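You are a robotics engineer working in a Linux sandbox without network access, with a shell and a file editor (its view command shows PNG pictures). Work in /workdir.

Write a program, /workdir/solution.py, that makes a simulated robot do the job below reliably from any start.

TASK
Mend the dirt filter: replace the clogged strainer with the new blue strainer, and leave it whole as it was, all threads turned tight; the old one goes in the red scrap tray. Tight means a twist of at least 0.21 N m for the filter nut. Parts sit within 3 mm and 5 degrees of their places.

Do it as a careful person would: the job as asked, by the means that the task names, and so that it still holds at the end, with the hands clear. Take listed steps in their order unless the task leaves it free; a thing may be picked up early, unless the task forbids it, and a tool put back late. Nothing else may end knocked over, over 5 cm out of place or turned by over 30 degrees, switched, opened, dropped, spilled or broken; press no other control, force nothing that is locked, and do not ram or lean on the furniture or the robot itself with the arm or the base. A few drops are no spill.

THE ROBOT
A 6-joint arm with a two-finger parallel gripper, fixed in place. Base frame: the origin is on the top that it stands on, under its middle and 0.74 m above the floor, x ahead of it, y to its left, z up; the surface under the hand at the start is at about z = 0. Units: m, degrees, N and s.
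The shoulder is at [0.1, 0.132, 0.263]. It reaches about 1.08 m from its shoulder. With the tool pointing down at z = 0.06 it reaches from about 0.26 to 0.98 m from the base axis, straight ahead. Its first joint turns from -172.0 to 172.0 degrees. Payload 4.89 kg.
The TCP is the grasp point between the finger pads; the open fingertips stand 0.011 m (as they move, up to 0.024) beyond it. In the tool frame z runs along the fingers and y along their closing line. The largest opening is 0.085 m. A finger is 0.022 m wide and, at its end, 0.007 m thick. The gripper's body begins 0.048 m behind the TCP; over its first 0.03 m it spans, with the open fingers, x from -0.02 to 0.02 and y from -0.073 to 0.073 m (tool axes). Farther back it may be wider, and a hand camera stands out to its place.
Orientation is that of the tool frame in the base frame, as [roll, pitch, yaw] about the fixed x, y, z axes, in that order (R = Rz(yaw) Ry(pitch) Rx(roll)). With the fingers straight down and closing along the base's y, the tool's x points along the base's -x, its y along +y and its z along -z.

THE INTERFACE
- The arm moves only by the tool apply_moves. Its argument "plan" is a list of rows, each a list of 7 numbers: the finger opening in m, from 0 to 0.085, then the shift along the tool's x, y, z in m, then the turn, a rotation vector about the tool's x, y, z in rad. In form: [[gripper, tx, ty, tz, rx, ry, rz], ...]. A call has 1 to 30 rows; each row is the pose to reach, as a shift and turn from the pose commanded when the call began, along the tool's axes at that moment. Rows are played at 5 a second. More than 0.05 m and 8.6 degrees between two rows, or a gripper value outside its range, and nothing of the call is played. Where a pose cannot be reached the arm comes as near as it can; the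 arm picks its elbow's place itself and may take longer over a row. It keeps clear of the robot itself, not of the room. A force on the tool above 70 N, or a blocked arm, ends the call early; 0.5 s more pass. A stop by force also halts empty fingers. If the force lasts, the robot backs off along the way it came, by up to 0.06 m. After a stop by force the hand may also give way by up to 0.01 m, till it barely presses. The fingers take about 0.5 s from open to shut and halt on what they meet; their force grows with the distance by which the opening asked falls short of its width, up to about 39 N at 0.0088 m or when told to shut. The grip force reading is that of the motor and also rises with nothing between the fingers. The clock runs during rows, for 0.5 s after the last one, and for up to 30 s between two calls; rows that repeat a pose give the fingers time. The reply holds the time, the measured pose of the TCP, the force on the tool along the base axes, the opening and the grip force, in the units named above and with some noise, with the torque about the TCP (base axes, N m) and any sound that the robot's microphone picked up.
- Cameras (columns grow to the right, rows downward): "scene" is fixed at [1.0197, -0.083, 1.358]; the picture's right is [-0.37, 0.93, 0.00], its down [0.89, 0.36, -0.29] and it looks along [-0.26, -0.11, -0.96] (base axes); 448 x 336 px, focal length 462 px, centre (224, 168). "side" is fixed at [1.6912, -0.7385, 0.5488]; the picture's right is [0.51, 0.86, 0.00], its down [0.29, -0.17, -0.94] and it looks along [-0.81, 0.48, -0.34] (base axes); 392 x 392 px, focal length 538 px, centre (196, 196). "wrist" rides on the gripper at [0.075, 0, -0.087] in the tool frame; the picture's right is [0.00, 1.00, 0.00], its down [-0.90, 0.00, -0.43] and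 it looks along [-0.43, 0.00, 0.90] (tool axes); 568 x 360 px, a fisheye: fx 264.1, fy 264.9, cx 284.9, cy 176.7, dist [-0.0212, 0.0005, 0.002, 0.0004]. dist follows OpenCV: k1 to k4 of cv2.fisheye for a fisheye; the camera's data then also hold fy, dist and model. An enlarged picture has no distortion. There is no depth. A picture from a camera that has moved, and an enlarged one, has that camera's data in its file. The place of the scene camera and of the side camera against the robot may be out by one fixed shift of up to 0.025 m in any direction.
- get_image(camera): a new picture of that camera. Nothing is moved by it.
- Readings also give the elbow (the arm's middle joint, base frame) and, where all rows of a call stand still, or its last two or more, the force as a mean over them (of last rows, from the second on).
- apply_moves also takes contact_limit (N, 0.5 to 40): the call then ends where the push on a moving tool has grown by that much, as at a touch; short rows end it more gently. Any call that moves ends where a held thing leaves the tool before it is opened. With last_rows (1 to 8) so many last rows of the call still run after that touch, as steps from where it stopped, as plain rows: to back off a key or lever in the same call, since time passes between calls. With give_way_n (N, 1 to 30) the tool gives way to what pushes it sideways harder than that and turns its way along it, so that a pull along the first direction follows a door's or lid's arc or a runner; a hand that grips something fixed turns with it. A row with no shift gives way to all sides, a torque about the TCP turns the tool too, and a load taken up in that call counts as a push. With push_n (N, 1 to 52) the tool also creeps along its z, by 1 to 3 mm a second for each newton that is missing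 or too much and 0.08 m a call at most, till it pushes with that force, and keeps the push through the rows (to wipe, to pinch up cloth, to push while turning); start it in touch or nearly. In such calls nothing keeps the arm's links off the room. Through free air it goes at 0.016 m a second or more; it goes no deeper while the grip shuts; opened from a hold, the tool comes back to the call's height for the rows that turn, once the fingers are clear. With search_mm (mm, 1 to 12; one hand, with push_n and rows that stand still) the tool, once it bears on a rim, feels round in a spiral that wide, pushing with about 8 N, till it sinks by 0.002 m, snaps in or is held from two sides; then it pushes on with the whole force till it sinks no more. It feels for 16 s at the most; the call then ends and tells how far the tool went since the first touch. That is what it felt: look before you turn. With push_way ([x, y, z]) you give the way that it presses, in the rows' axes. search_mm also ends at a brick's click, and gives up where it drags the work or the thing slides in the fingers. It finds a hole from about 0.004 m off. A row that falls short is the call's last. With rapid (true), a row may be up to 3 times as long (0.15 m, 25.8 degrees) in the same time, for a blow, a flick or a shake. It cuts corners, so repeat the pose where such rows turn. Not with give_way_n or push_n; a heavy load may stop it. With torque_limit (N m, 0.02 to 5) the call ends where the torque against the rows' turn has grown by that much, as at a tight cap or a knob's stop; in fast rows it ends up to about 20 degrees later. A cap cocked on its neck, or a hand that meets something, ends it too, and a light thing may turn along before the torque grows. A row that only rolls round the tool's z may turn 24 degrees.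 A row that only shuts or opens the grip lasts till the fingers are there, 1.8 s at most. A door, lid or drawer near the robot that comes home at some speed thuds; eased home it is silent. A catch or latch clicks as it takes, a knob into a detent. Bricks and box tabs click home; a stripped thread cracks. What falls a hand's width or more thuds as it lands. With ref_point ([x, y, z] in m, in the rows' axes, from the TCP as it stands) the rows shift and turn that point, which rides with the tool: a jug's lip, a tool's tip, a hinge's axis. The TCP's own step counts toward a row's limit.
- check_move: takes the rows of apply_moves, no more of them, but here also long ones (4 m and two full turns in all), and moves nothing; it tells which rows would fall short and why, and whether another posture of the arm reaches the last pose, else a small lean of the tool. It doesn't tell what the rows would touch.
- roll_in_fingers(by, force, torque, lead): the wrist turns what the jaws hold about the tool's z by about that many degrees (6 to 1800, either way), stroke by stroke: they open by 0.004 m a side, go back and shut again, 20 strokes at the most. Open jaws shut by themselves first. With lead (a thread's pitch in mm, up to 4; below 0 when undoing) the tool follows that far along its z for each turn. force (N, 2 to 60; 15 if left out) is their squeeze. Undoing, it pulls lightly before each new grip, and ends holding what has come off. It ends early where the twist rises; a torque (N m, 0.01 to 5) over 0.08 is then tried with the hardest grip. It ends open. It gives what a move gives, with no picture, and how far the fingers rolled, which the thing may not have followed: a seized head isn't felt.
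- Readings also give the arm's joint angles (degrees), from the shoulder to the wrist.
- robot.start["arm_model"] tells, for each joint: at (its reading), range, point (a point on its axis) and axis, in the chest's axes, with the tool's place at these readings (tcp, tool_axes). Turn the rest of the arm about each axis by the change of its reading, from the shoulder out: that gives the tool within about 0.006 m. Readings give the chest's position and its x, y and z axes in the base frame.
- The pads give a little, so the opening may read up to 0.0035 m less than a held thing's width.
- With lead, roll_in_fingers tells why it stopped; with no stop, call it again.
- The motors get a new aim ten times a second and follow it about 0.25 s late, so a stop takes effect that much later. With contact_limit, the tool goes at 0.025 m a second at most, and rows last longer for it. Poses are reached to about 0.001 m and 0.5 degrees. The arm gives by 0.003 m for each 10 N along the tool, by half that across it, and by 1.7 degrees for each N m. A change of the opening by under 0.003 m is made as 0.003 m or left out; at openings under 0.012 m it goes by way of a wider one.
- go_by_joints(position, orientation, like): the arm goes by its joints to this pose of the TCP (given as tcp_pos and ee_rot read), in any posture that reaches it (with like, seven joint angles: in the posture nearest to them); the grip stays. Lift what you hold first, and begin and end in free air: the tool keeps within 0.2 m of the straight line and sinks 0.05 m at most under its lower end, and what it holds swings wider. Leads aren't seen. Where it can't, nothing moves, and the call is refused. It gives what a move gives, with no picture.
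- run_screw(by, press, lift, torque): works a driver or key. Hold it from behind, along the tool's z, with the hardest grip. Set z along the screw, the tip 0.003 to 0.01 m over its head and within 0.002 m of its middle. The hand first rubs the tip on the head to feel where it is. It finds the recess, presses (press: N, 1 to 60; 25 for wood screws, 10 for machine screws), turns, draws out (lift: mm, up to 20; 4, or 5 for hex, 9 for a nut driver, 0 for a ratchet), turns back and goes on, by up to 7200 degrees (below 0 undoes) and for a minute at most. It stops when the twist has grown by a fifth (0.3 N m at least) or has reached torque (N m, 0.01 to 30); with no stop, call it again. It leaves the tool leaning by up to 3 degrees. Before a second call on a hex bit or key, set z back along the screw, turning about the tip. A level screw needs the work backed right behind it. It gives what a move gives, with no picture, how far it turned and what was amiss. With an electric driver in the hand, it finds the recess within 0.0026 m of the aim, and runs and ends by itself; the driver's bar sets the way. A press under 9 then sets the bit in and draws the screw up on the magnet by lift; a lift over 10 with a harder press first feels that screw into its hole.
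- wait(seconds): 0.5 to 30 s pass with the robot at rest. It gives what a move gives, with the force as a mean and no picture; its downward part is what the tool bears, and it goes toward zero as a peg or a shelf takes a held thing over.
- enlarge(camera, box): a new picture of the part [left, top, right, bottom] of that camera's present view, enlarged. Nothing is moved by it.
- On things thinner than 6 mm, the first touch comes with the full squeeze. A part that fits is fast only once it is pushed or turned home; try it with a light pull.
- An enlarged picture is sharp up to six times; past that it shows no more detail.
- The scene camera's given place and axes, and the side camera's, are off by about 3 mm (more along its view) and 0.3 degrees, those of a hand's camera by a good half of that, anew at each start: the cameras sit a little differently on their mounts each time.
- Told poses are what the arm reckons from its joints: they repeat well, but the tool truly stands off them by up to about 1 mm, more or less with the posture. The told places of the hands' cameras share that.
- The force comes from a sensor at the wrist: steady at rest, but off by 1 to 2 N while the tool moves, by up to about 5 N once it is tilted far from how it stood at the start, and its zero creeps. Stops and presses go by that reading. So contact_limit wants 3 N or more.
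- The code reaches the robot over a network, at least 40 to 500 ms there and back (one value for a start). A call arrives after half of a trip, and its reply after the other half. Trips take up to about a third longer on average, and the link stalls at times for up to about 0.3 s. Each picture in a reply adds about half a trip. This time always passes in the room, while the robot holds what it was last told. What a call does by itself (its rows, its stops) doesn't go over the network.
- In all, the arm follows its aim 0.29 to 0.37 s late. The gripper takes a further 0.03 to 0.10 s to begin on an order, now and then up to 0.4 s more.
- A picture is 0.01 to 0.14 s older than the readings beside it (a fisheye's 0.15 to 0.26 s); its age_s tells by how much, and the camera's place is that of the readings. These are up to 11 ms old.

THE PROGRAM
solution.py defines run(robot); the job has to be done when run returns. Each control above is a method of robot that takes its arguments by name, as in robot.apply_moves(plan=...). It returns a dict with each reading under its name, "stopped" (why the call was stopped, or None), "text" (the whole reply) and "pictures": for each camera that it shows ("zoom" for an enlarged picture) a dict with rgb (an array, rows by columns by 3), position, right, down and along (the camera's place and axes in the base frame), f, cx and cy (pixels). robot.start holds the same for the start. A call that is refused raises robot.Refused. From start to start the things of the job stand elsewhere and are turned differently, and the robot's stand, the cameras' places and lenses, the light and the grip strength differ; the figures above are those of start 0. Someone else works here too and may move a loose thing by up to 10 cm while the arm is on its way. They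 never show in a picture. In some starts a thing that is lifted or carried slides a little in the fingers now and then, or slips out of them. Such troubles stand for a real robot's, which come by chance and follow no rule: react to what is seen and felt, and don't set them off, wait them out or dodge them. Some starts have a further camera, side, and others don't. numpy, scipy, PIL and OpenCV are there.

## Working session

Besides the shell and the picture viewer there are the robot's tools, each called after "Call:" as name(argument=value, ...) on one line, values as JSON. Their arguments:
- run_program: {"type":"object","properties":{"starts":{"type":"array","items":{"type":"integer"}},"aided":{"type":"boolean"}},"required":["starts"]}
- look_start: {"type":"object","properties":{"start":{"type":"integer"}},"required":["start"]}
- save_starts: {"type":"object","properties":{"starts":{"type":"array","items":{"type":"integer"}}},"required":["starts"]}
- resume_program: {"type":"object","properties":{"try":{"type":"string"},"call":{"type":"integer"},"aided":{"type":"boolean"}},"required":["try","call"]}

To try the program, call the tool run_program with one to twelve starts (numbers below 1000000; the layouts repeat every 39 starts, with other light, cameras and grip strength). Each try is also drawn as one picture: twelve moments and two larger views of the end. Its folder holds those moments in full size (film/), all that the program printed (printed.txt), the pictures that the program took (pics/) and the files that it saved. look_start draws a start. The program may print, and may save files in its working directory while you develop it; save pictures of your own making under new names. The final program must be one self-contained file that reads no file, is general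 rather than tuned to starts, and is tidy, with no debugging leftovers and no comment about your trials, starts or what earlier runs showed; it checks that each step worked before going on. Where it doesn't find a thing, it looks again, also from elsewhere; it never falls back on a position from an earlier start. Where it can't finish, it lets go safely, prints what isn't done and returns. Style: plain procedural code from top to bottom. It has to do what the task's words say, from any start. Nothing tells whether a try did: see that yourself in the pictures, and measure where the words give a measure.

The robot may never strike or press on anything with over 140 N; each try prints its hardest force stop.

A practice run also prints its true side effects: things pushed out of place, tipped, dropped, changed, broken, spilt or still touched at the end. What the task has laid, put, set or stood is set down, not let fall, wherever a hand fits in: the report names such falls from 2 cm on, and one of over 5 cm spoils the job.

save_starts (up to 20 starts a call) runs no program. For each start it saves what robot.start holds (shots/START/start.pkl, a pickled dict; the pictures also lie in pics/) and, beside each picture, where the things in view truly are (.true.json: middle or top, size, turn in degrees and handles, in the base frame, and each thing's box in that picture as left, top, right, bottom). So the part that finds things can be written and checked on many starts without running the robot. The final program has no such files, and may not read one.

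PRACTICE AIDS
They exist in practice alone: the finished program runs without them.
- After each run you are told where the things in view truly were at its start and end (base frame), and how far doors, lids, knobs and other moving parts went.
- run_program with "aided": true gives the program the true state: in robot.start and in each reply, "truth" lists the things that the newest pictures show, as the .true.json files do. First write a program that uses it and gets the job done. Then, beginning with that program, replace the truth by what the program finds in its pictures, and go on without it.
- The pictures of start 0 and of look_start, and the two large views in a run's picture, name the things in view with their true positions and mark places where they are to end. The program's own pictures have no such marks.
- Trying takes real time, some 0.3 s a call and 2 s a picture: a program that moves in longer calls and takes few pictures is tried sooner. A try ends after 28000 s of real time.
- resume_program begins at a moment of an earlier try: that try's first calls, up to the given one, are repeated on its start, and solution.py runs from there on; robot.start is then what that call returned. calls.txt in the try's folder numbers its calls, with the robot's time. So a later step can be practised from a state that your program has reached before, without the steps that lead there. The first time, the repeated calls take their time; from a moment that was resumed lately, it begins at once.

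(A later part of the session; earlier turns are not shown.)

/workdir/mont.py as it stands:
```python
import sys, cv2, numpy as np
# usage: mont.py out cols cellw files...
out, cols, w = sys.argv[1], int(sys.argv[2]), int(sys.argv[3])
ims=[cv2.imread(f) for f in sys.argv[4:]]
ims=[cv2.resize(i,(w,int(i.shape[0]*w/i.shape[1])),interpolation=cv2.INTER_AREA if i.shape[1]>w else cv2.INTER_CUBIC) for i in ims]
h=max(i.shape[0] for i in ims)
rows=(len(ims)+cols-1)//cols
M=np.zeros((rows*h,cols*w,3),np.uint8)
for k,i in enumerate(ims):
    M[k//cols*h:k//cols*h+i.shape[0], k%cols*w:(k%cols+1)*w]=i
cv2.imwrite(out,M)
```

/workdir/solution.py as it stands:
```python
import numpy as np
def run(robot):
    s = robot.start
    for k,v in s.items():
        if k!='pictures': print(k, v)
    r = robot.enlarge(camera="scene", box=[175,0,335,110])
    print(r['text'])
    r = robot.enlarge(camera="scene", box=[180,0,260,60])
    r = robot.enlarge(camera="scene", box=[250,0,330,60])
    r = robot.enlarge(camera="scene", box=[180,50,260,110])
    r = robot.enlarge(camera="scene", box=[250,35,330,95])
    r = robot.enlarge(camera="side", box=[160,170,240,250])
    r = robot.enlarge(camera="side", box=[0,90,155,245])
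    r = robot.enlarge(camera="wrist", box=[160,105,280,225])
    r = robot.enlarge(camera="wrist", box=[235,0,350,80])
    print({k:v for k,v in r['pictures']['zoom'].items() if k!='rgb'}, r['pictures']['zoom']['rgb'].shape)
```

View /tmp/a.png

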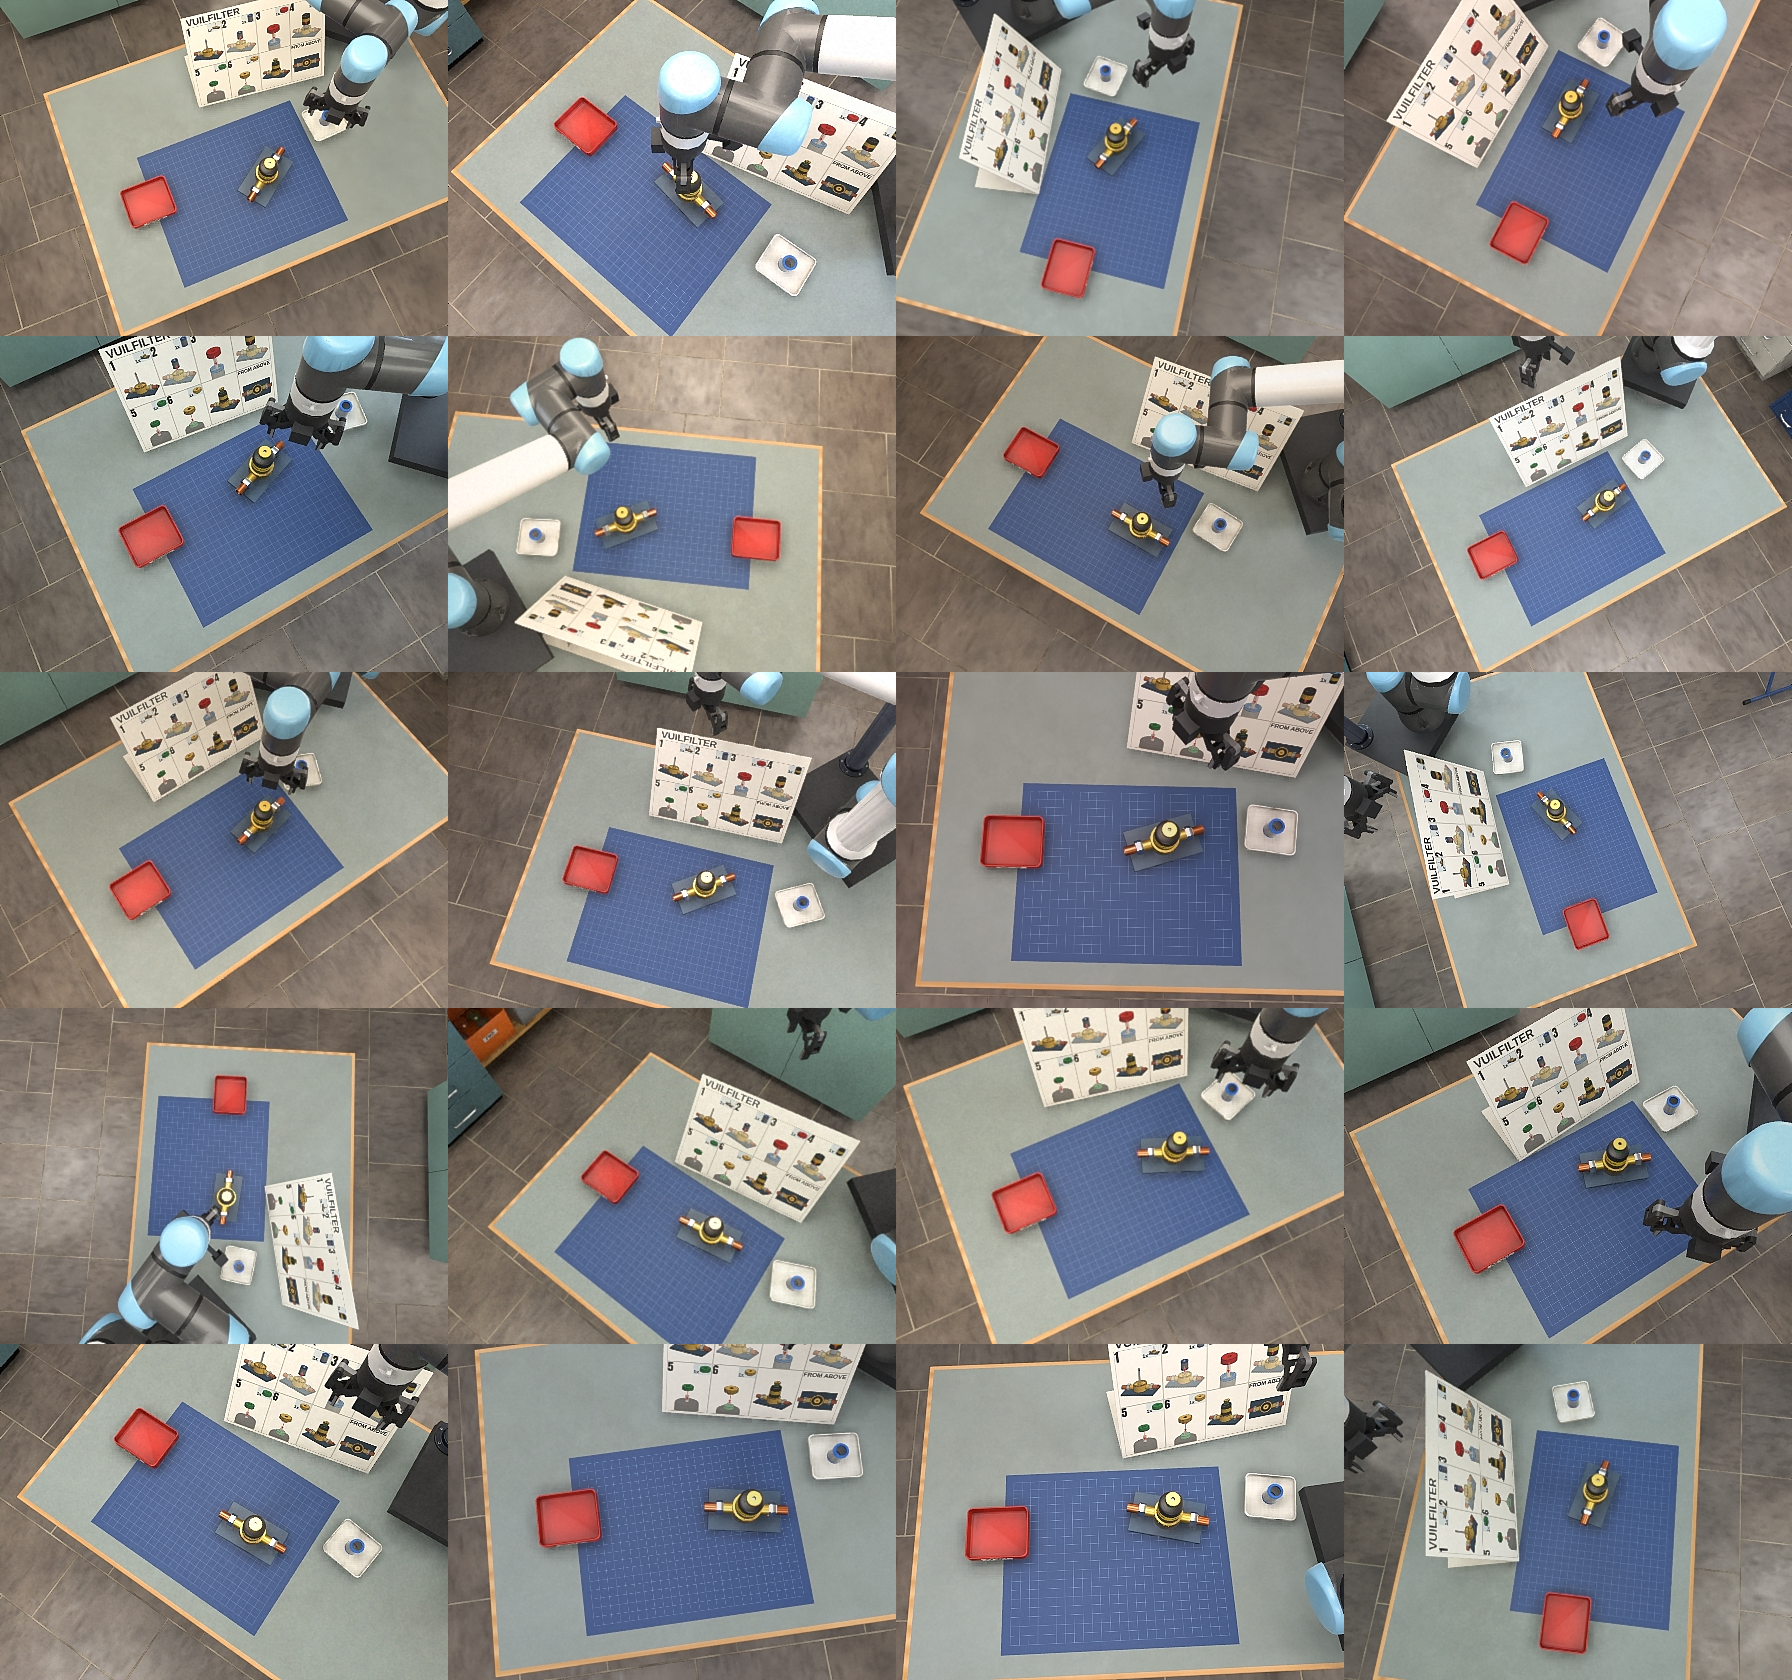

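```bash
cd /workdir; mkdir -p dev; cat > dev/lib.py <<'EOF'
import numpy as np, cv2, pickle
from scipy.spatial.transform import Rotation as Rot
np.set_printoptions(precision=4, suppress=True, linewidth=200)
S = {}
def note(r, tag=''):
    S['r'] = r
    S['p'] = np.array(r['tcp_pos'], float)
    S['R'] = Rot.from_euler('xyz', r['ee_rot'], degrees=True).as_matrix()
    extra = [l for l in r['text'].split('\n') if l.split(':')[0] not in ('time','tcp_pos','ee_rot','contact_force','torque','finger_gap','finger_force','joint angles','elbow','chest position','chest axes')]
    print(f"[{tag}] t={r['time']} p={r['tcp_pos']} rot={r['ee_rot']} F={r['contact_force']} T={r['torque']} gap={r['finger_gap']} ff={r['finger_force']} j7={r['joint angles'][-1]} stop={r['stopped']} {extra} {list(r.get('pictures',{}))}")
    return r
def down(yaw):
    return Rot.from_euler('xyz', [180, 0, yaw], degrees=True).as_matrix()
def cur_yaw():
    return np.degrees(np.arctan2(S['R'][1,0], S['R'][0,0]))
def goto(p, R=None, gap=None, step=0.04, hold=0, tag='goto', **kw):
    robot = S['robot']
    if R is None: R = down(cur_yaw())
    if gap is None: gap = S['gap']
    S['gap'] = gap
    p = np.array(p, float)
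    while True:
        d = S['R'].T @ (p - S['p'])
        rv = Rot.from_matrix(S['R'].T @ R).as_rotvec()
        n = max(1, int(np.ceil(np.linalg.norm(d)/step)), int(np.ceil(np.degrees(np.linalg.norm(rv))/8.0)))
        m = min(n, 30-hold)
        rows = [[gap, *(d*k/n), *(rv*k/n)] for k in range(1, m+1)]
        if m == n: rows += [rows[-1]]*hold
        r = note(robot.apply_moves(plan=[[float(x) for x in row] for row in rows], **kw), tag)
        if m == n or r['stopped']: return r
def grip(gap, n=1, tag='grip'):
    S['gap'] = gap
    return note(S['robot'].apply_moves(plan=[[gap,0,0,0,0,0,0]]*n), tag)
def truth(name, r=None):
    for t in (r or S['r']).get('truth', []):
        if t['name'] == name: return t
def project(cam, P):
    v = np.atleast_2d(P) - cam['position']
    x, y, z = v @ cam['right'], v @ cam['down'], v @ cam['along']
    if cam.get('model') == 'fisheye':
        r = np.hypot(x, y); th = np.arctan2(r, z); k = cam['dist']
        td = th*(1+k[0]*th**2+k[1]*th**4+k[2]*th**6+k[3]*th**8)
        s = td/np.maximum(r,1e-12)
        return np.stack([cam['cx']+cam['f']*x*s, cam['cy']+cam['fy']*y*s], -1)
    return np.stack([cam['cx']+cam['f']*x/z, cam['cy']+cam['f']*y/z], -1)
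def wrist_cam():
    c = dict(S['wc'])
    for k in ('right','down','along'): c[k] = S['R'] @ S['wc'][k]
    c['position'] = S['p'] + S['R'] @ S['wc']['position']
    return c
def zoom(P, half=60):
    u = project(wrist_cam(), P)[0]
    box = [int(max(0,u[0]-half)), int(max(0,u[1]-half)), int(min(568,u[0]+half)), int(min(360,u[1]+half))]
    r = S['robot'].enlarge(camera='wrist', box=box)
    z = r['pictures']['zoom']
    print('zoom', box, z['rgb'].shape, z['f'], z['cx'], z['cy'], z['position'], [ (t['name'], t.get('centre'), t['size'], t['yaw'], t.get('tilt'), t.get('foot_top_z')) for t in r.get('truth',[]) if t['name'] not in ('scrap','spares tray','dirt filter leaflet')])
    return z
def init(robot):
    S['robot'] = robot
    note(robot.start, 'start')
    S['gap'] = 0.085
    r = robot.get_image(camera='wrist')
    w = {k:v for k,v in r['pictures']['wrist'].items() if k!='rgb'}
    for k in ('right','down','along'): w[k] = S['R'].T @ np.array(w[k])
    w['position'] = S['R'].T @ (np.array(w['position']) - S['p'])
    S['wc'] = w
    print(w, list(r))
EOF
cat > dev/e1.py <<'EOF'
def run(robot):
    init(robot)
    c = np.array(truth('filter nut', robot.start)['centre']); top = np.array([c[0], c[1], 0.139])
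    for yaw in (180, 90, 0+20, 90, 180, 270, 180):
        goto([c[0], c[1], 0.19], down(yaw), 0.085)
        goto([c[0], c[1], 0.19], down(yaw), 0.085)
        zoom(top)
    goto([c[0], c[1], 0.19], down(180), 0.05)
    goto([c[0], c[1], 0.149], down(180), 0.05, step=0.01)
    zoom(top)
    grip(0.029, 3)
    zoom(top)
    note(robot.wait(seconds=0.5), 'wait')
    r = note(robot.roll_in_fingers(by=-360, force=30, lead=-1.25), 'roll')
    print(r['text'], list(r))
    zoom(top)
EOF
cat dev/lib.py dev/e1.py > solution.py
```

```text
(no output)
```

Call:
run_program(starts=[0], aided=true)

```text
start 0: the program ran to its end; ended at 84 s after 30 calls; force stops 0; side effects: none; picture: runs/004_start0/film.png
truly, at the start (base frame, m): filter head middle [0.639, -0.105, 0.066], turned 170.0 degrees; blue strainer middle [0.399, 0.005, 0.027], turned 137.0 degrees; filter bowl middle [0.639, -0.105, 0.08], turned 170.0 degrees; seal collar middle [0.639, -0.105, 0.118], turned 170.0 degrees; filter nut middle [0.639, -0.105, 0.131], turned 170.0 degrees; scrap top [0.847, -0.398, 0.004], turned 134.0 degrees; spares tray middle [0.399, 0.005, 0.007], turned 137.0 degrees; dirt filter leaflet middle [0.301, -0.273, 0.133], turned 128.0 degrees
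truly, at the end (base frame, m): filter head middle [0.639, -0.105, 0.066], turned 170.0 degrees; blue strainer middle [0.399, 0.005, 0.027], turned 137.0 degrees; filter bowl middle [0.639, -0.105, 0.08], turned 170.0 degrees; seal collar middle [0.639, -0.105, 0.119], turned 170.0 degrees; filter nut middle [0.639, -0.105, 0.132], turned 157.0 degrees; scrap top [0.847, -0.398, 0.004], turned 134.0 degrees; spares tray middle [0.399, 0.005, 0.007], turned 137.0 degrees; dirt filter leaflet middle [0.301, -0.273, 0.133], turned 128.0 degrees; red scrap tray middle [0.847, -0.398, 0.015], turned 134.0 degrees
80.0, 0.0, -179.9] F=[-0.7, -0.2, 1.5] T=[0.05, -0.06, 0.08] gap=0.0314 ff=17.8 j7=-23.5 stop=None ['mean force: [-0.72, -0.44, 1.23]', "joints allow a turn about the tool's z of: [190.0, -150.0]"] []
zoom [224, 169, 344, 289] (568, 568, 3) 1145.1 288.4 35.7 [ 0.5659 -0.1049  0.2362] [('filter head', [0.639, -0.105, 0.066], [0.19, 0.1, 0.132], 170.0, 0, [0.0, 0.132]), ('blue strainer', [0.399, 0.005, 0.027], [0.036, 0.036, 0.046], 137.0, 0, [0.004, 0.05]), ('filter bowl', [0.639, -0.105, 0.08], [0.055, 0.055, 0.068], 170.0, 0, [0.046, 0.114]), ('seal collar', [0.639, -0.105, 0.118], [0.025, 0.025, 0.009], 170.0, 0, [0.114, 0.123]), ('filter nut', [0.639, -0.105, 0.131], [0.032, 0.032, 0.016], 170.0, 0, [0.123, 0.139]), ('red scrap tray', [0.847, -0.398, 0.015], [0.14, 0.12, 0.03], 134.0, 0, [0.0, 0.03])]
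[wait] t=36.3 p=[0.6394, -0.1052, 0.1493] rot=[179.9, 0.0, -179.9] F=[-0.9, -0.1, 1.3] T=[0.03, -0.07, 0.06] gap=0.0314 ff=18.0 j7=-23.6 stop=None ['mean force: [-0.76, -0.35, 1.25]'] []
[roll] t=84.0 p=[0.6393, -0.1052, 0.1502] rot=[179.8, 0.5, 179.6] F=[0.3, 0.0, -0.4] T=[-0.01, 0.05, -0.01] gap=0.0465 ff=0.0 j7=-23.2 stop=None ['mean force: [0.1, 0.09, -0.23]', 'fingers rolled: -360.0', 'strokes: 5'] []
time: 84.0
tcp_pos: [0.6393, -0.1052, 0.1502]
ee_rot: [179.8, 0.5, 179.6]
contact_force: [0.3, 0.0, -0.4]
mean force: [0.1, 0.09, -0.23]
torque: [-0.01, 0.05, -0.01]
finger_gap: 0.0465
finger_force: 0.0
joint angles: [-23.6, 24.5, 0.0, 106.7, 131.5, 89.6, -23.2]
elbow: [0.224, -0.064, 0.6501]
chest position: [0.0001, 0.0001, 0.2632]
chest axes: [[1.0, 0.0, 0.0], [0.0, 1.0, 0.0], [0.0, 0.0, 1.0]]
fingers rolled: -360.0
strokes: 5 ['stopped', 'text', 'time', 'tcp_pos', 'ee_rot', 'contact_force', 'mean force', 'torque', 'finger_gap', 'finger_force', 'joint angles', 'elbow', 'chest position', 'chest axes', 'fingers rolled', 'strokes', 'truth', 'pictures']
zoom [224, 168, 344, 288] (568, 568, 3) 1147.4 288.4 40.0 [ 0.5651 -0.1045  0.2366] [('filter head', [0.639, -0.105, 0.066], [0.19, 0.1, 0.132], 170.0, 0, [0.0, 0.132]), ('blue strainer', [0.399, 0.005, 0.027], [0.036, 0.036, 0.046], 137.0, 0, [0.004, 0.05]), ('filter bowl', [0.639, -0.105, 0.08], [0.055, 0.055, 0.068], 170.0, 0, [0.046, 0.114]), ('seal collar', [0.639, -0.105, 0.119], [0.025, 0.025, 0.009], 170.0, 0, [0.114, 0.123]), ('filter nut', [0.639, -0.105, 0.132], [0.032, 0.032, 0.016], 157.0, 0, [0.124, 0.14]), ('red scrap tray', [0.847, -0.398, 0.015], [0.14, 0.12, 0.03], 134.0, 0, [0.0, 0.03])]
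```

```bash
cd /workdir; R=runs/004_start0; cut -c1-230 $R/printed.txt | head -42; ls $R/pics; python3 mont.py /tmp/a.png 4 400 $R/pics/*zoom.png
```

```text
[start] t=0.0 p=[0.5388, -0.0054, 0.3291] rot=[-180.0, 0.0, 180.0] F=[0.0, 0.0, 0.0] T=[-0.01, 0.0, 0.0] gap=0.0851 ff=0.0 j7=-16.9 stop=None [] ['scene', 'wrist', 'side']
{'position': array([ 0.0733,  0.0004, -0.0868]), 'right': array([0.0015, 1.    , 0.0016]), 'down': array([-0.9026,  0.002 , -0.4307]), 'along': array([-0.4307, -0.0009,  0.9026]), 'f': 264.1, 'cx': 284.9, 'cy': 176.7, 'fy': 264.9,
[goto] t=2.0 p=[0.6391, -0.1052, 0.19] rot=[179.9, -0.1, -179.9] F=[0.0, 0.6, 0.9] T=[-0.1, 0.01, 0.03] gap=0.0851 ff=0.0 j7=-23.5 stop=None ["joints allow a turn about the tool's z of: [190.0, -150.0]"] []
[goto] t=3.0 p=[0.639, -0.1051, 0.1901] rot=[-180.0, 0.0, 180.0] F=[-0.1, 1.0, 1.0] T=[-0.14, 0.0, 0.02] gap=0.0851 ff=0.1 j7=-23.5 stop=None ["joints allow a turn about the tool's z of: [190.0, -150.0]"] []
zoom [224, 128, 344, 248] (568, 568, 3) 1194.5 288.3 228.8 [ 0.5655 -0.1049  0.2769] [('filter head', [0.639, -0.105, 0.066], [0.19, 0.1, 0.132], 170.0, 0, [0.0, 0.132]), ('blue strainer', [0.399, 0.005, 0.027], [0.036, 0.036, 0.0
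[goto] t=6.5 p=[0.639, -0.105, 0.1898] rot=[-179.9, 0.0, 89.8] F=[-0.2, 0.1, 0.8] T=[-0.04, -0.01, 0.01] gap=0.0851 ff=0.0 j7=66.8 stop=None ["joints allow a turn about the tool's z of: [100.0, -240.0]"] []
[goto] t=7.5 p=[0.639, -0.105, 0.1899] rot=[-179.9, 0.0, 89.9] F=[-0.3, -0.2, 1.1] T=[0.01, -0.01, 0.02] gap=0.0851 ff=0.1 j7=66.7 stop=None ["joints allow a turn about the tool's z of: [100.0, -240.0]"] []
zoom [224, 128, 344, 248] (568, 568, 3) 1194.5 288.3 228.8 [ 0.6397 -0.0318  0.2768] [('filter head', [0.639, -0.105, 0.066], [0.19, 0.1, 0.132], 170.0, 0, [0.0, 0.132]), ('blue strainer', [0.399, 0.005, 0.027], [0.036, 0.036, 0.0
[goto] t=10.4 p=[0.639, -0.105, 0.1904] rot=[179.8, -0.1, 20.4] F=[0.4, 0.5, 1.4] T=[-0.07, 0.07, -0.01] gap=0.0851 ff=0.1 j7=136.2 stop=None ["joints allow a turn about the tool's z of: [30.0, -310.0]"] []
[goto] t=11.4 p=[0.639, -0.105, 0.1904] rot=[179.8, -0.1, 19.9] F=[0.3, -0.1, 1.0] T=[0.03, 0.05, 0.01] gap=0.0851 ff=0.0 j7=136.6 stop=None ["joints allow a turn about the tool's z of: [30.0, -310.0]"] []
zoom [224, 128, 344, 248] (568, 568, 3) 1194.5 288.3 228.8 [ 0.7081 -0.0804  0.2772] [('filter head', [0.639, -0.105, 0.066], [0.19, 0.1, 0.132], 170.0, 0, [0.0, 0.132]), ('blue strainer', [0.399, 0.005, 0.027], [0.036, 0.036, 0.0
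[goto] t=14.3 p=[0.6391, -0.1049, 0.1896] rot=[179.8, -0.1, 90.0] F=[-0.2, -0.1, 0.4] T=[0.02, -0.02, 0.0] gap=0.0851 ff=0.0 j7=66.5 stop=None ["joints allow a turn about the tool's z of: [100.0, -240.0]"] []
[goto] t=15.3 p=[0.6391, -0.1049, 0.1905] rot=[-179.7, 0.1, 89.9] F=[0.0, 0.9, 0.3] T=[-0.12, 0.01, 0.01] gap=0.0851 ff=0.0 j7=66.7 stop=None ["joints allow a turn about the tool's z of: [100.0, -240.0]"] []
zoom [224, 127, 344, 247] (568, 568, 3) 1194.5 288.3 233.9 [ 0.64   -0.0315  0.2773] [('filter head', [0.639, -0.105, 0.066], [0.19, 0.1, 0.132], 170.0, 0, [0.0, 0.132]), ('blue strainer', [0.399, 0.005, 0.027], [0.036, 0.036, 0.0
[goto] t=18.9 p=[0.6392, -0.1048, 0.1896] rot=[179.8, 0.0, -179.9] F=[-0.2, 0.1, 0.4] T=[-0.01, -0.02, -0.01] gap=0.0851 ff=0.1 j7=-23.6 stop=None ["joints allow a turn about the tool's z of: [190.0, -150.0]"] []
[goto] t=19.9 p=[0.6392, -0.1048, 0.1896] rot=[179.8, 0.0, -179.9] F=[-0.5, 0.3, 0.4] T=[-0.03, -0.07, -0.01] gap=0.0851 ff=0.1 j7=-23.6 stop=None ["joints allow a turn about the tool's z of: [190.0, -150.0]"] []
zoom [223, 128, 343, 248] (568, 568, 3) 1194.5 293.1 228.8 [ 0.566  -0.1052  0.2767] [('filter head', [0.639, -0.105, 0.066], [0.19, 0.1, 0.132], 170.0, 0, [0.0, 0.132]), ('blue strainer', [0.399, 0.005, 0.027], [0.036, 0.036, 0.0
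[goto] t=23.5 p=[0.6386, -0.105, 0.19] rot=[-179.8, -0.2, -90.1] F=[-0.5, 0.9, 1.2] T=[-0.1, -0.07, -0.03] gap=0.0851 ff=0.1 j7=-113.3 stop=None ["joints allow a turn about the tool's z of: [280.0, -60.0]"] []
[goto] t=24.5 p=[0.6387, -0.1051, 0.1902] rot=[-179.8, -0.2, -90.1] F=[-0.5, 0.5, 1.2] T=[-0.04, -0.06, -0.02] gap=0.0851 ff=0.1 j7=-113.4 stop=None ["joints allow a turn about the tool's z of: [280.0, -60.0]"] []
zoom [224, 128, 344, 248] (568, 568, 3) 1194.5 288.3 228.8 [ 0.6378 -0.1785  0.2775] [('filter head', [0.639, -0.105, 0.066], [0.19, 0.1, 0.132], 170.0, 0, [0.0, 0.132]), ('blue strainer', [0.399, 0.005, 0.027], [0.036, 0.036, 0.0
[goto] t=28.0 p=[0.6388, -0.1051, 0.1899] rot=[179.9, 0.0, 179.9] F=[-0.2, 0.9, -0.5] T=[-0.13, -0.02, 0.03] gap=0.0851 ff=0.1 j7=-23.5 stop=None ["joints allow a turn about the tool's z of: [190.0, -150.0]"] []
[goto] t=29.1 p=[0.6388, -0.1051, 0.1898] rot=[179.9, 0.0, -180.0] F=[-0.1, 0.6, -0.1] T=[-0.1, -0.02, 0.02] gap=0.0851 ff=0.0 j7=-23.5 stop=None ["joints allow a turn about the tool's z of: [190.0, -150.0]"] []
zoom [224, 128, 344, 248] (568, 568, 3) 1194.5 288.3 228.8 [ 0.5652 -0.1051  0.2769] [('filter head', [0.639, -0.105, 0.066], [0.19, 0.1, 0.132], 170.0, 0, [0.0, 0.132]), ('blue strainer', [0.399, 0.005, 0.027], [0.036, 0.036, 0.0
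[goto] t=31.0 p=[0.6393, -0.1049, 0.1906] rot=[-179.9, -0.5, -180.0] F=[-0.1, 0.7, 1.1] T=[-0.1, 0.0, -0.01] gap=0.0505 ff=0.1 j7=-23.3 stop=None ["joints allow a turn about the tool's z of: [190.0, -150.0]"] []
[goto] t=32.8 p=[0.6394, -0.1049, 0.1491] rot=[179.9, 0.0, -180.0] F=[-0.7, -0.2, 0.8] T=[0.04, -0.1, 0.01] gap=0.0505 ff=0.0 j7=-23.5 stop=None ["joints allow a turn about the tool's z of: [190.0, -150.0]"] []
zoom [223, 169, 343, 289] (568, 568, 3) 1145.1 293.0 35.4 [ 0.5659 -0.1046  0.236 ] [('filter head', [0.639, -0.105, 0.066], [0.19, 0.1, 0.132], 170.0, 0, [0.0, 0.132]), ('blue strainer', [0.399, 0.005, 0.027], [0.036, 0.036, 0.04
[grip] t=34.9 p=[0.6394, -0.1052, 0.1493] rot=[180.0, 0.0, -179.9] F=[-0.7, -0.2, 1.5] T=[0.05, -0.06, 0.08] gap=0.0314 ff=17.8 j7=-23.5 stop=None ['mean force: [-0.72, -0.44, 1.23]', "joints allow a turn about the tool's z of: [1
zoom [224, 169, 344, 289] (568, 568, 3) 1145.1 288.4 35.7 [ 0.5659 -0.1049  0.2362] [('filter head', [0.639, -0.105, 0.066], [0.19, 0.1, 0.132], 170.0, 0, [0.0, 0.132]), ('blue strainer', [0.399, 0.005, 0.027], [0.036, 0.036, 0.04
[wait] t=36.3 p=[0.6394, -0.1052, 0.1493] rot=[179.9, 0.0, -179.9] F=[-0.9, -0.1, 1.3] T=[0.03, -0.07, 0.06] gap=0.0314 ff=18.0 j7=-23.6 stop=None ['mean force: [-0.76, -0.35, 1.25]'] []
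[roll] t=84.0 p=[0.6393, -0.1052, 0.1502] rot=[179.8, 0.5, 179.6] F=[0.3, 0.0, -0.4] T=[-0.01, 0.05, -0.01] gap=0.0465 ff=0.0 j7=-23.2 stop=None ['mean force: [0.1, 0.09, -0.23]', 'fingers rolled: -360.0', 'strokes: 5'] []
time: 84.0
tcp_pos: [0.6393, -0.1052, 0.1502]
ee_rot: [179.8, 0.5, 179.6]
contact_force: [0.3, 0.0, -0.4]
mean force: [0.1, 0.09, -0.23]
torque: [-0.01, 0.05, -0.01]
finger_gap: 0.0465
finger_force: 0.0
joint angles: [-23.6, 24.5, 0.0, 106.7, 131.5, 89.6, -23.2]
elbow: [0.224, -0.064, 0.6501]
chest position: [0.0001, 0.0001, 0.2632]
chest axes: [[1.0, 0.0, 0.0], [0.0, 1.0, 0.0], [0.0, 0.0, 1.0]]
000_scene.json
000_scene.png
000_side.json
000_side.png
000_wrist.json
000_wrist.png
001_wrist.json
001_wrist.png
004_zoom.json
004_zoom.png
008_zoom.json
008_zoom.png
011_zoom.json
011_zoom.png
015_zoom.json
015_zoom.png
019_zoom.json
019_zoom.png
023_zoom.json
023_zoom.png
026_zoom.json
026_zoom.png
030_zoom.json
030_zoom.png
032_zoom.json
032_zoom.png
037_zoom.json
037_zoom.png
```

View /tmp/a.png

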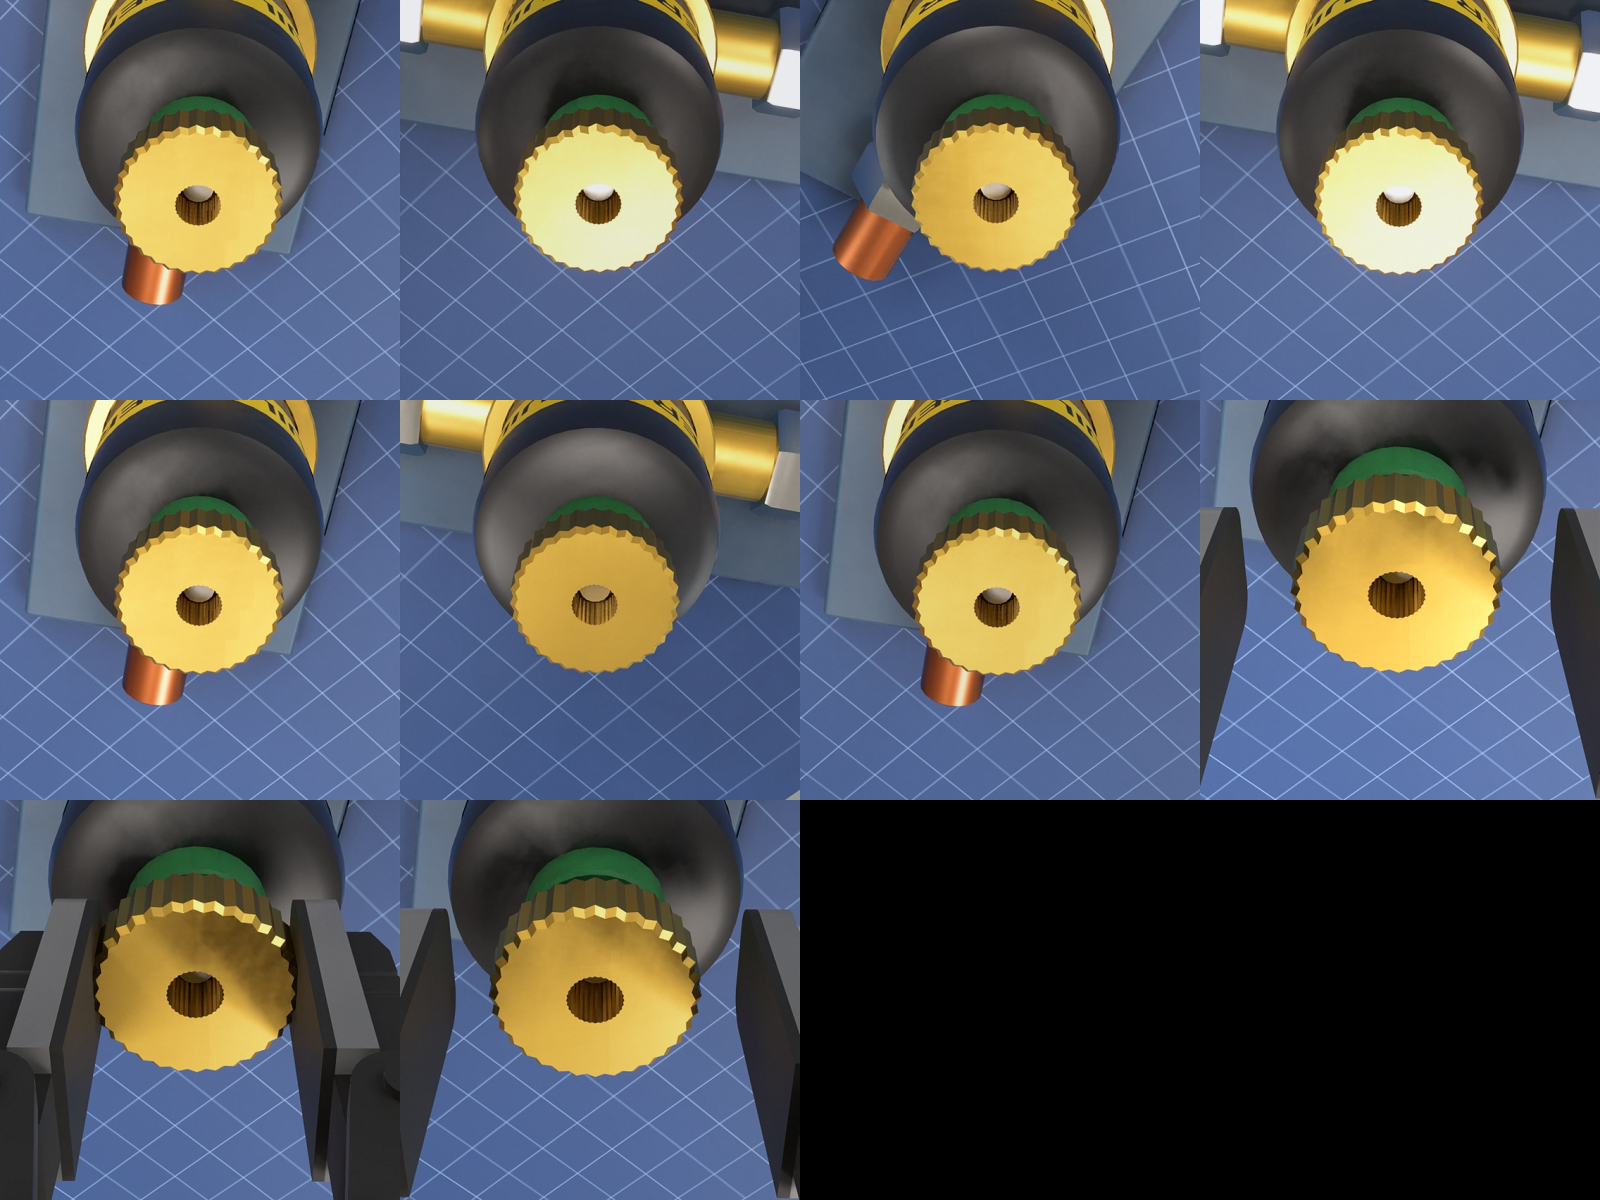

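```bash
cd /workdir; sed -i "s/    extra = \[l for l in r\['text'\].split('\\\\n') if l.split/    extra = [l for l in r['text'].split('\\\\n') if not l.startswith('joints allow') and l.split/" dev/lib.py; grep -n "extra =" dev/lib.py
python3 - <<'EOF'
s=open('/workdir/dev/lib.py').read()
s=s.replace("""print('zoom', box, z['rgb'].shape, z['f'], z['cx'], z['cy'], z['position'], [ (t['name'], t.get('centre'), t['size'], t['yaw'], t.get('tilt'), t.get('foot_top_z')) for t in r.get('truth',[]) if t['name'] not in ('scrap','spares tray','dirt filter leaflet')])""",
"""S['tr'] = {**S.get('tr', {}), **{t['name']: t for t in r.get('truth', [])}}
    print('zoom', [ (t['name'], t.get('centre'), t['yaw'], t.get('tilt')) for t in r.get('truth',[]) if t['name'] not in ('scrap','spares tray','dirt filter leaflet','red scrap tray','filter head')])""")
s=s.replace("    print(w, list(r))\n","")
open('/workdir/dev/lib.py','w').write(s)
EOF
cat > dev/e2.py <<'EOF'
def run(robot):
    init(robot)
    for k in range(6):
        r = note(robot.roll_in_fingers(by=-720, force=20, lead=-1.25), 'roll')
        zoom(S['p']-[0,0,0.01])
        if r['finger_force'] > 3 or r['stopped']: break
EOF
cat dev/lib.py dev/e2.py > solution.py; tail -3 runs/004_start0/calls.txt
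```

```text
9:    extra = [l for l in r['text'].split('\n') if not l.startswith('joints allow') and l.split(':')[0] not in ('time','tcp_pos','ee_rot','contact_force','torque','finger_gap','finger_force','joint angles','elbow','chest position','chest axes')]
28 36.3 s wait
29 84.0 s roll_in_fingers
30 84.1 s enlarge
```

Call:
resume_program(try="004_start0", call=29, aided=true)

```text
start 0: the program ran to its end; ended at 259 s after 7 calls; force stops 0; side effects: df nut is still touched; picture: runs/005_start0/film.png
truly, at the start (base frame, m): filter head middle [0.639, -0.105, 0.066], turned 170.0 degrees; blue strainer middle [0.399, 0.005, 0.027], turned 137.0 degrees; filter bowl middle [0.639, -0.105, 0.08], turned 170.0 degrees; seal collar middle [0.639, -0.105, 0.118], turned 170.0 degrees; filter nut middle [0.639, -0.105, 0.131], turned 170.0 degrees; scrap top [0.847, -0.398, 0.004], turned 134.0 degrees; spares tray middle [0.399, 0.005, 0.007], turned 137.0 degrees; dirt filter leaflet middle [0.301, -0.273, 0.133], turned 128.0 degrees
truly, at the end (base frame, m): filter head middle [0.639, -0.105, 0.066], turned 170.0 degrees; blue strainer middle [0.399, 0.005, 0.027], turned 137.0 degrees; filter bowl middle [0.639, -0.105, 0.08], turned 170.0 degrees; seal collar middle [0.639, -0.105, 0.119], turned 170.0 degrees; filter nut middle [0.639, -0.105, 0.144], turned -73.0 degrees; scrap top [0.847, -0.398, 0.004], turned 134.0 degrees; spares tray middle [0.399, 0.005, 0.007], turned 137.0 degrees; dirt filter leaflet middle [0.301, -0.273, 0.133], turned 128.0 degrees; red scrap tray middle [0.847, -0.398, 0.015], turned 134.0 degrees
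[start] t=84.0 p=[0.6392, -0.105, 0.1503] rot=[179.8, 0.5, 179.6] F=[0.3, 0.0, -0.4] T=[-0.01, 0.05, -0.01] gap=0.0465 ff=0.1 j7=-23.2 stop=None ['mean force: [0.1, 0.09, -0.23]', 'fingers rolled: -360.0', 'strokes: 5'] []
[roll] t=151.6 p=[0.6385, -0.1052, 0.1525] rot=[179.1, 0.6, 179.4] F=[-0.3, -0.7, 0.5] T=[0.1, -0.05, -0.01] gap=0.0446 ff=0.0 j7=-23.3 stop=None ['mean force: [-0.28, -0.66, 0.39]', 'fingers rolled: -720.0', 'strokes: 6'] []
zoom [('blue strainer', [0.399, 0.005, 0.027], 137.0, 0), ('filter bowl', [0.639, -0.105, 0.08], 170.0, 0), ('seal collar', [0.639, -0.105, 0.119], 170.0, 0), ('filter nut', [0.639, -0.105, 0.135], 157.0, 0)]
[roll] t=222.0 p=[0.639, -0.1052, 0.1552] rot=[179.2, 0.4, 179.8] F=[-0.5, -0.2, 0.0] T=[0.03, -0.08, -0.02] gap=0.0446 ff=0.1 j7=-23.7 stop=None ['mean force: [-0.49, -0.01, 0.15]', 'fingers rolled: -720.0', 'strokes: 6'] []
zoom [('blue strainer', [0.399, 0.005, 0.027], 137.0, 0), ('filter bowl', [0.639, -0.105, 0.08], 170.0, 0), ('seal collar', [0.639, -0.105, 0.119], 170.0, 0), ('filter nut', [0.639, -0.105, 0.137], 157.0, 0)]
[roll] t=258.8 p=[0.6388, -0.1049, 0.161] rot=[-180.0, 0.7, -50.2] F=[0.6, -0.5, -0.5] T=[0.06, 0.09, -0.02] gap=0.0297 ff=39.0 j7=-153.4 stop=it has come off its thread and is still held ['fingers rolled: -490.0', 'strokes: 4', 'stopped: it has come off its thread and is still held'] []
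zoom [('blue strainer', [0.399, 0.005, 0.027], 137.0, 0), ('filter bowl', [0.639, -0.105, 0.08], 170.0, 0), ('seal collar', [0.639, -0.105, 0.119], 170.0, 0), ('filter nut', [0.639, -0.105, 0.144], -73.0, 2)]
```

```bash
ls /workdir/runs
```

```text
002_start0
004_start0
005_start0
```

```bash
cd /workdir; ls runs runs/005_start0/pics; cat runs/005_start0/calls.txt | tail -10; ls -la --time-style=full-iso runs/005_start0 solution.py
```

```text
runs:
002_start0
004_start0
005_start0

runs/005_start0/pics:
038_wrist.json
038_wrist.png
041_zoom.json
041_zoom.png
044_zoom.json
044_zoom.png
047_zoom.json
047_zoom.png
27 35.0 s enlarge
28 36.3 s wait
29 84.0 s roll_in_fingers
30 84.1 s get_image
31 151.6 s roll_in_fingers
32 151.8 s enlarge
33 222.0 s roll_in_fingers
34 222.2 s enlarge
35 258.8 s roll_in_fingers
36 258.9 s enlarge
-rw-r--r-- 1 agent agent 3679 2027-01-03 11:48:43.204907352 +0000 solution.py

runs/005_start0:
total 1276
drwxr-xr-x 4 agent agent    4096 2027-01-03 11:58:57.107400484 +0000 .
drwxr-xr-x 5 agent agent    4096 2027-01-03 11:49:04.603375494 +0000 ..
-rw-r--r-- 1 agent agent     739 1970-01-01 00:00:00.000000000 +0000 calls.txt
drwxr-xr-x 2 agent agent    4096 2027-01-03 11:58:57.099400484 +0000 film
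-rw-r--r-- 1 agent agent 1276540 1970-01-01 00:00:00.000000000 +0000 film.png
drwxr-xr-x 2 agent agent    4096 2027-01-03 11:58:14.320326896 +0000 pics
-rw-r--r-- 1 agent agent    1591 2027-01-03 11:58:14.327398680 +0000 printed.txt
-rw-r--r-- 1 agent agent    3679 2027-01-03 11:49:04.610649123 +0000 solution.py
```

```bash
cd /workdir
cat >> dev/lib.py <<'EOF'
def rows(plan, tag, **kw):
    S['gap'] = plan[-1][0]
    return note(S['robot'].apply_moves(plan=[[float(x) for x in row] for row in plan], **kw), tag)
def spin(deg, dz=0.0, gap=None, tag='spin', pre=(), post=(), **kw):
    gap = S['gap'] if gap is None else gap
    n = int(np.ceil(abs(deg)/23.5))
    plan = list(pre) + [[gap,0,0,dz*k/n,0,0,np.radians(deg)*k/n] for k in range(1,n+1)]
    plan += [[g]+plan[-1][1:] for g in post]
    return rows(plan, tag, **kw)
def j7(): return S['r']['joint angles'][-1]
def pic():
    r = S['robot'].get_image(camera='wrist')
    S['tr'] = {**S.get('tr', {}), **{t['name']: t for t in r.get('truth', [])}}
    return r
EOF
cat > dev/e3.py <<'EOF'
def run(robot):
    init(robot)
    c = np.array([0.6392, -0.105])
    goto([*c, 0.19], down(180), 0.045)
    spin(160-j7())
    goto([*c, 0.148], step=0.02)
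    for k in range(9):
        z0 = S['p'][2]
        grip(0.02 if k == 0 else 0.028)
        try:
            spin(-320, dz=-0.0011-0.0015, tag='undo', post=[S['gap']]*2)
        except robot.Refused as e:
            print('refused', e)
            spin(-320, dz=-0.0011-0.0015, tag='undo', post=[S['gap']]*2, rapid=True)
        if k >= 5 and S['r']['mean force'][2] > -2: break
        rows([[S['gap'],0,0,0.0015,0,0,0],[0.042,0,0,0.0015,0,0,0]], 'open')
        spin(160-j7(), tag='back')
        if k in (1,4): zoom(S['p']-[0,0,0.01])
    zoom(S['p']-[0,0,0.01])
    goto([*c, 0.19])
    spin(-23.5-j7())
    zoom(S['p']-[0,0,0.02], 70)
EOF
cat dev/lib.py dev/e3.py > solution.py
```

```text
(no output)
```

Call:
run_program(starts=[0], aided=true)

```text
start 0: the program ran to its end; ended at 78 s after 36 calls; force stops 0; side effects: df nut is still touched; picture: runs/006_start0/film.png
truly, at the start (base frame, m): filter head middle [0.639, -0.105, 0.066], turned 170.0 degrees; blue strainer middle [0.399, 0.005, 0.027], turned 137.0 degrees; filter bowl middle [0.639, -0.105, 0.08], turned 170.0 degrees; seal collar middle [0.639, -0.105, 0.118], turned 170.0 degrees; filter nut middle [0.639, -0.105, 0.131], turned 170.0 degrees; scrap top [0.847, -0.398, 0.004], turned 134.0 degrees; spares tray middle [0.399, 0.005, 0.007], turned 137.0 degrees; dirt filter leaflet middle [0.301, -0.273, 0.133], turned 128.0 degrees
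truly, at the end (base frame, m): filter head middle [0.639, -0.105, 0.066], turned 170.0 degrees; blue strainer middle [0.399, 0.005, 0.027], turned 137.0 degrees; filter bowl middle [0.639, -0.105, 0.08], turned 170.0 degrees; seal collar middle [0.639, -0.105, 0.119], turned 170.0 degrees; filter nut middle [0.639, -0.105, 0.173], turned 67.0 degrees; scrap top [0.847, -0.398, 0.004], turned 134.0 degrees; spares tray middle [0.399, 0.005, 0.007], turned 137.0 degrees; dirt filter leaflet middle [0.301, -0.273, 0.133], turned 128.0 degrees; red scrap tray middle [0.847, -0.398, 0.015], turned 134.0 degrees
mean force: [-0.68, -0.08, 0.72]'] []
[undo] t=53.5 p=[0.6392, -0.1051, 0.1541] rot=[-179.9, 0.0, -43.6] F=[0.4, 0.5, -2.1] T=[-0.07, 0.08, -0.05] gap=0.0297 ff=18.6 j7=-159.9 stop=None ['mean force: [0.57, 0.16, -2.17]'] []
[open] t=54.9 p=[0.6393, -0.1051, 0.1542] rot=[-179.9, 0.0, -43.6] F=[0.2, 0.7, 0.7] T=[-0.09, 0.04, -0.02] gap=0.0419 ff=0.1 j7=-159.9 stop=None [] []
[back] t=58.5 p=[0.6393, -0.105, 0.1539] rot=[179.8, -0.2, -3.5] F=[0.0, -0.1, 0.3] T=[0.02, 0.0, -0.02] gap=0.0419 ff=0.0 j7=160.2 stop=None [] []
zoom [('blue strainer', [0.399, 0.005, 0.027], 137.0, 0), ('filter bowl', [0.639, -0.105, 0.08], 170.0, 0), ('seal collar', [0.639, -0.105, 0.119], 170.0, 0), ('filter nut', [0.639, -0.105, 0.136], -67.0, 0)]
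[grip] t=60.2 p=[0.6393, -0.105, 0.1542] rot=[179.8, -0.2, -3.5] F=[0.1, -0.5, 0.4] T=[0.08, 0.02, -0.04] gap=0.0297 ff=17.8 j7=160.1 stop=None ['mean force: [-0.03, -0.23, 0.63]'] []
[undo] t=64.2 p=[0.6393, -0.1051, 0.1552] rot=[180.0, 0.0, -43.6] F=[0.3, -0.5, -2.8] T=[0.08, 0.02, -0.02] gap=0.0297 ff=18.1 j7=-159.8 stop=None ['mean force: [0.38, -0.45, -2.6]'] []
[open] t=65.6 p=[0.6393, -0.1051, 0.1553] rot=[180.0, 0.0, -43.7] F=[-0.2, -0.5, 0.3] T=[0.09, 0.0, 0.0] gap=0.0419 ff=0.1 j7=-159.8 stop=None [] []
[back] t=69.3 p=[0.6394, -0.1052, 0.1552] rot=[179.9, -0.3, -3.3] F=[-0.2, -0.6, -0.4] T=[0.11, -0.01, -0.03] gap=0.0419 ff=0.0 j7=159.9 stop=None [] []
[grip] t=70.7 p=[0.6394, -0.105, 0.1551] rot=[-180.0, -0.3, -3.3] F=[2.9, 0.7, -0.4] T=[0.09, -0.01, -0.04] gap=0.0297 ff=17.8 j7=159.9 stop=None ['mean force: [1.32, 0.46, -0.38]'] []
[undo] t=74.7 p=[0.6392, -0.1053, 0.1574] rot=[180.0, 0.0, -43.4] F=[0.8, 0.3, -0.3] T=[-0.01, 0.13, -0.01] gap=0.0297 ff=18.0 j7=-160.0 stop=None ['mean force: [0.47, -0.08, -0.42]'] []
zoom [('blue strainer', [0.399, 0.005, 0.027], 137.0, 0), ('filter bowl', [0.639, -0.105, 0.08], 170.0, 0), ('seal collar', [0.639, -0.105, 0.119], 170.0, 0), ('filter nut', [0.639, -0.105, 0.14], -156.0, 0)]
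[goto] t=76.0 p=[0.6387, -0.1051, 0.1902] rot=[180.0, 0.0, -43.5] F=[0.0, -0.3, -0.2] T=[0.04, 0.01, -0.02] gap=0.0297 ff=18.3 j7=-160.0 stop=None [] []
[spin] t=78.0 p=[0.6387, -0.1052, 0.1902] rot=[-179.8, 0.1, -179.6] F=[0.3, 0.1, -0.4] T=[0.0, 0.04, -0.01] gap=0.0297 ff=18.1 j7=-23.8 stop=None [] []
zoom [('blue strainer', [0.399, 0.005, 0.027], 137.0, 0), ('filter bowl', [0.639, -0.105, 0.08], 170.0, 0), ('seal collar', [0.639, -0.105, 0.119], 170.0, 0), ('filter nut', [0.639, -0.105, 0.173], 67.0, 0)]
```

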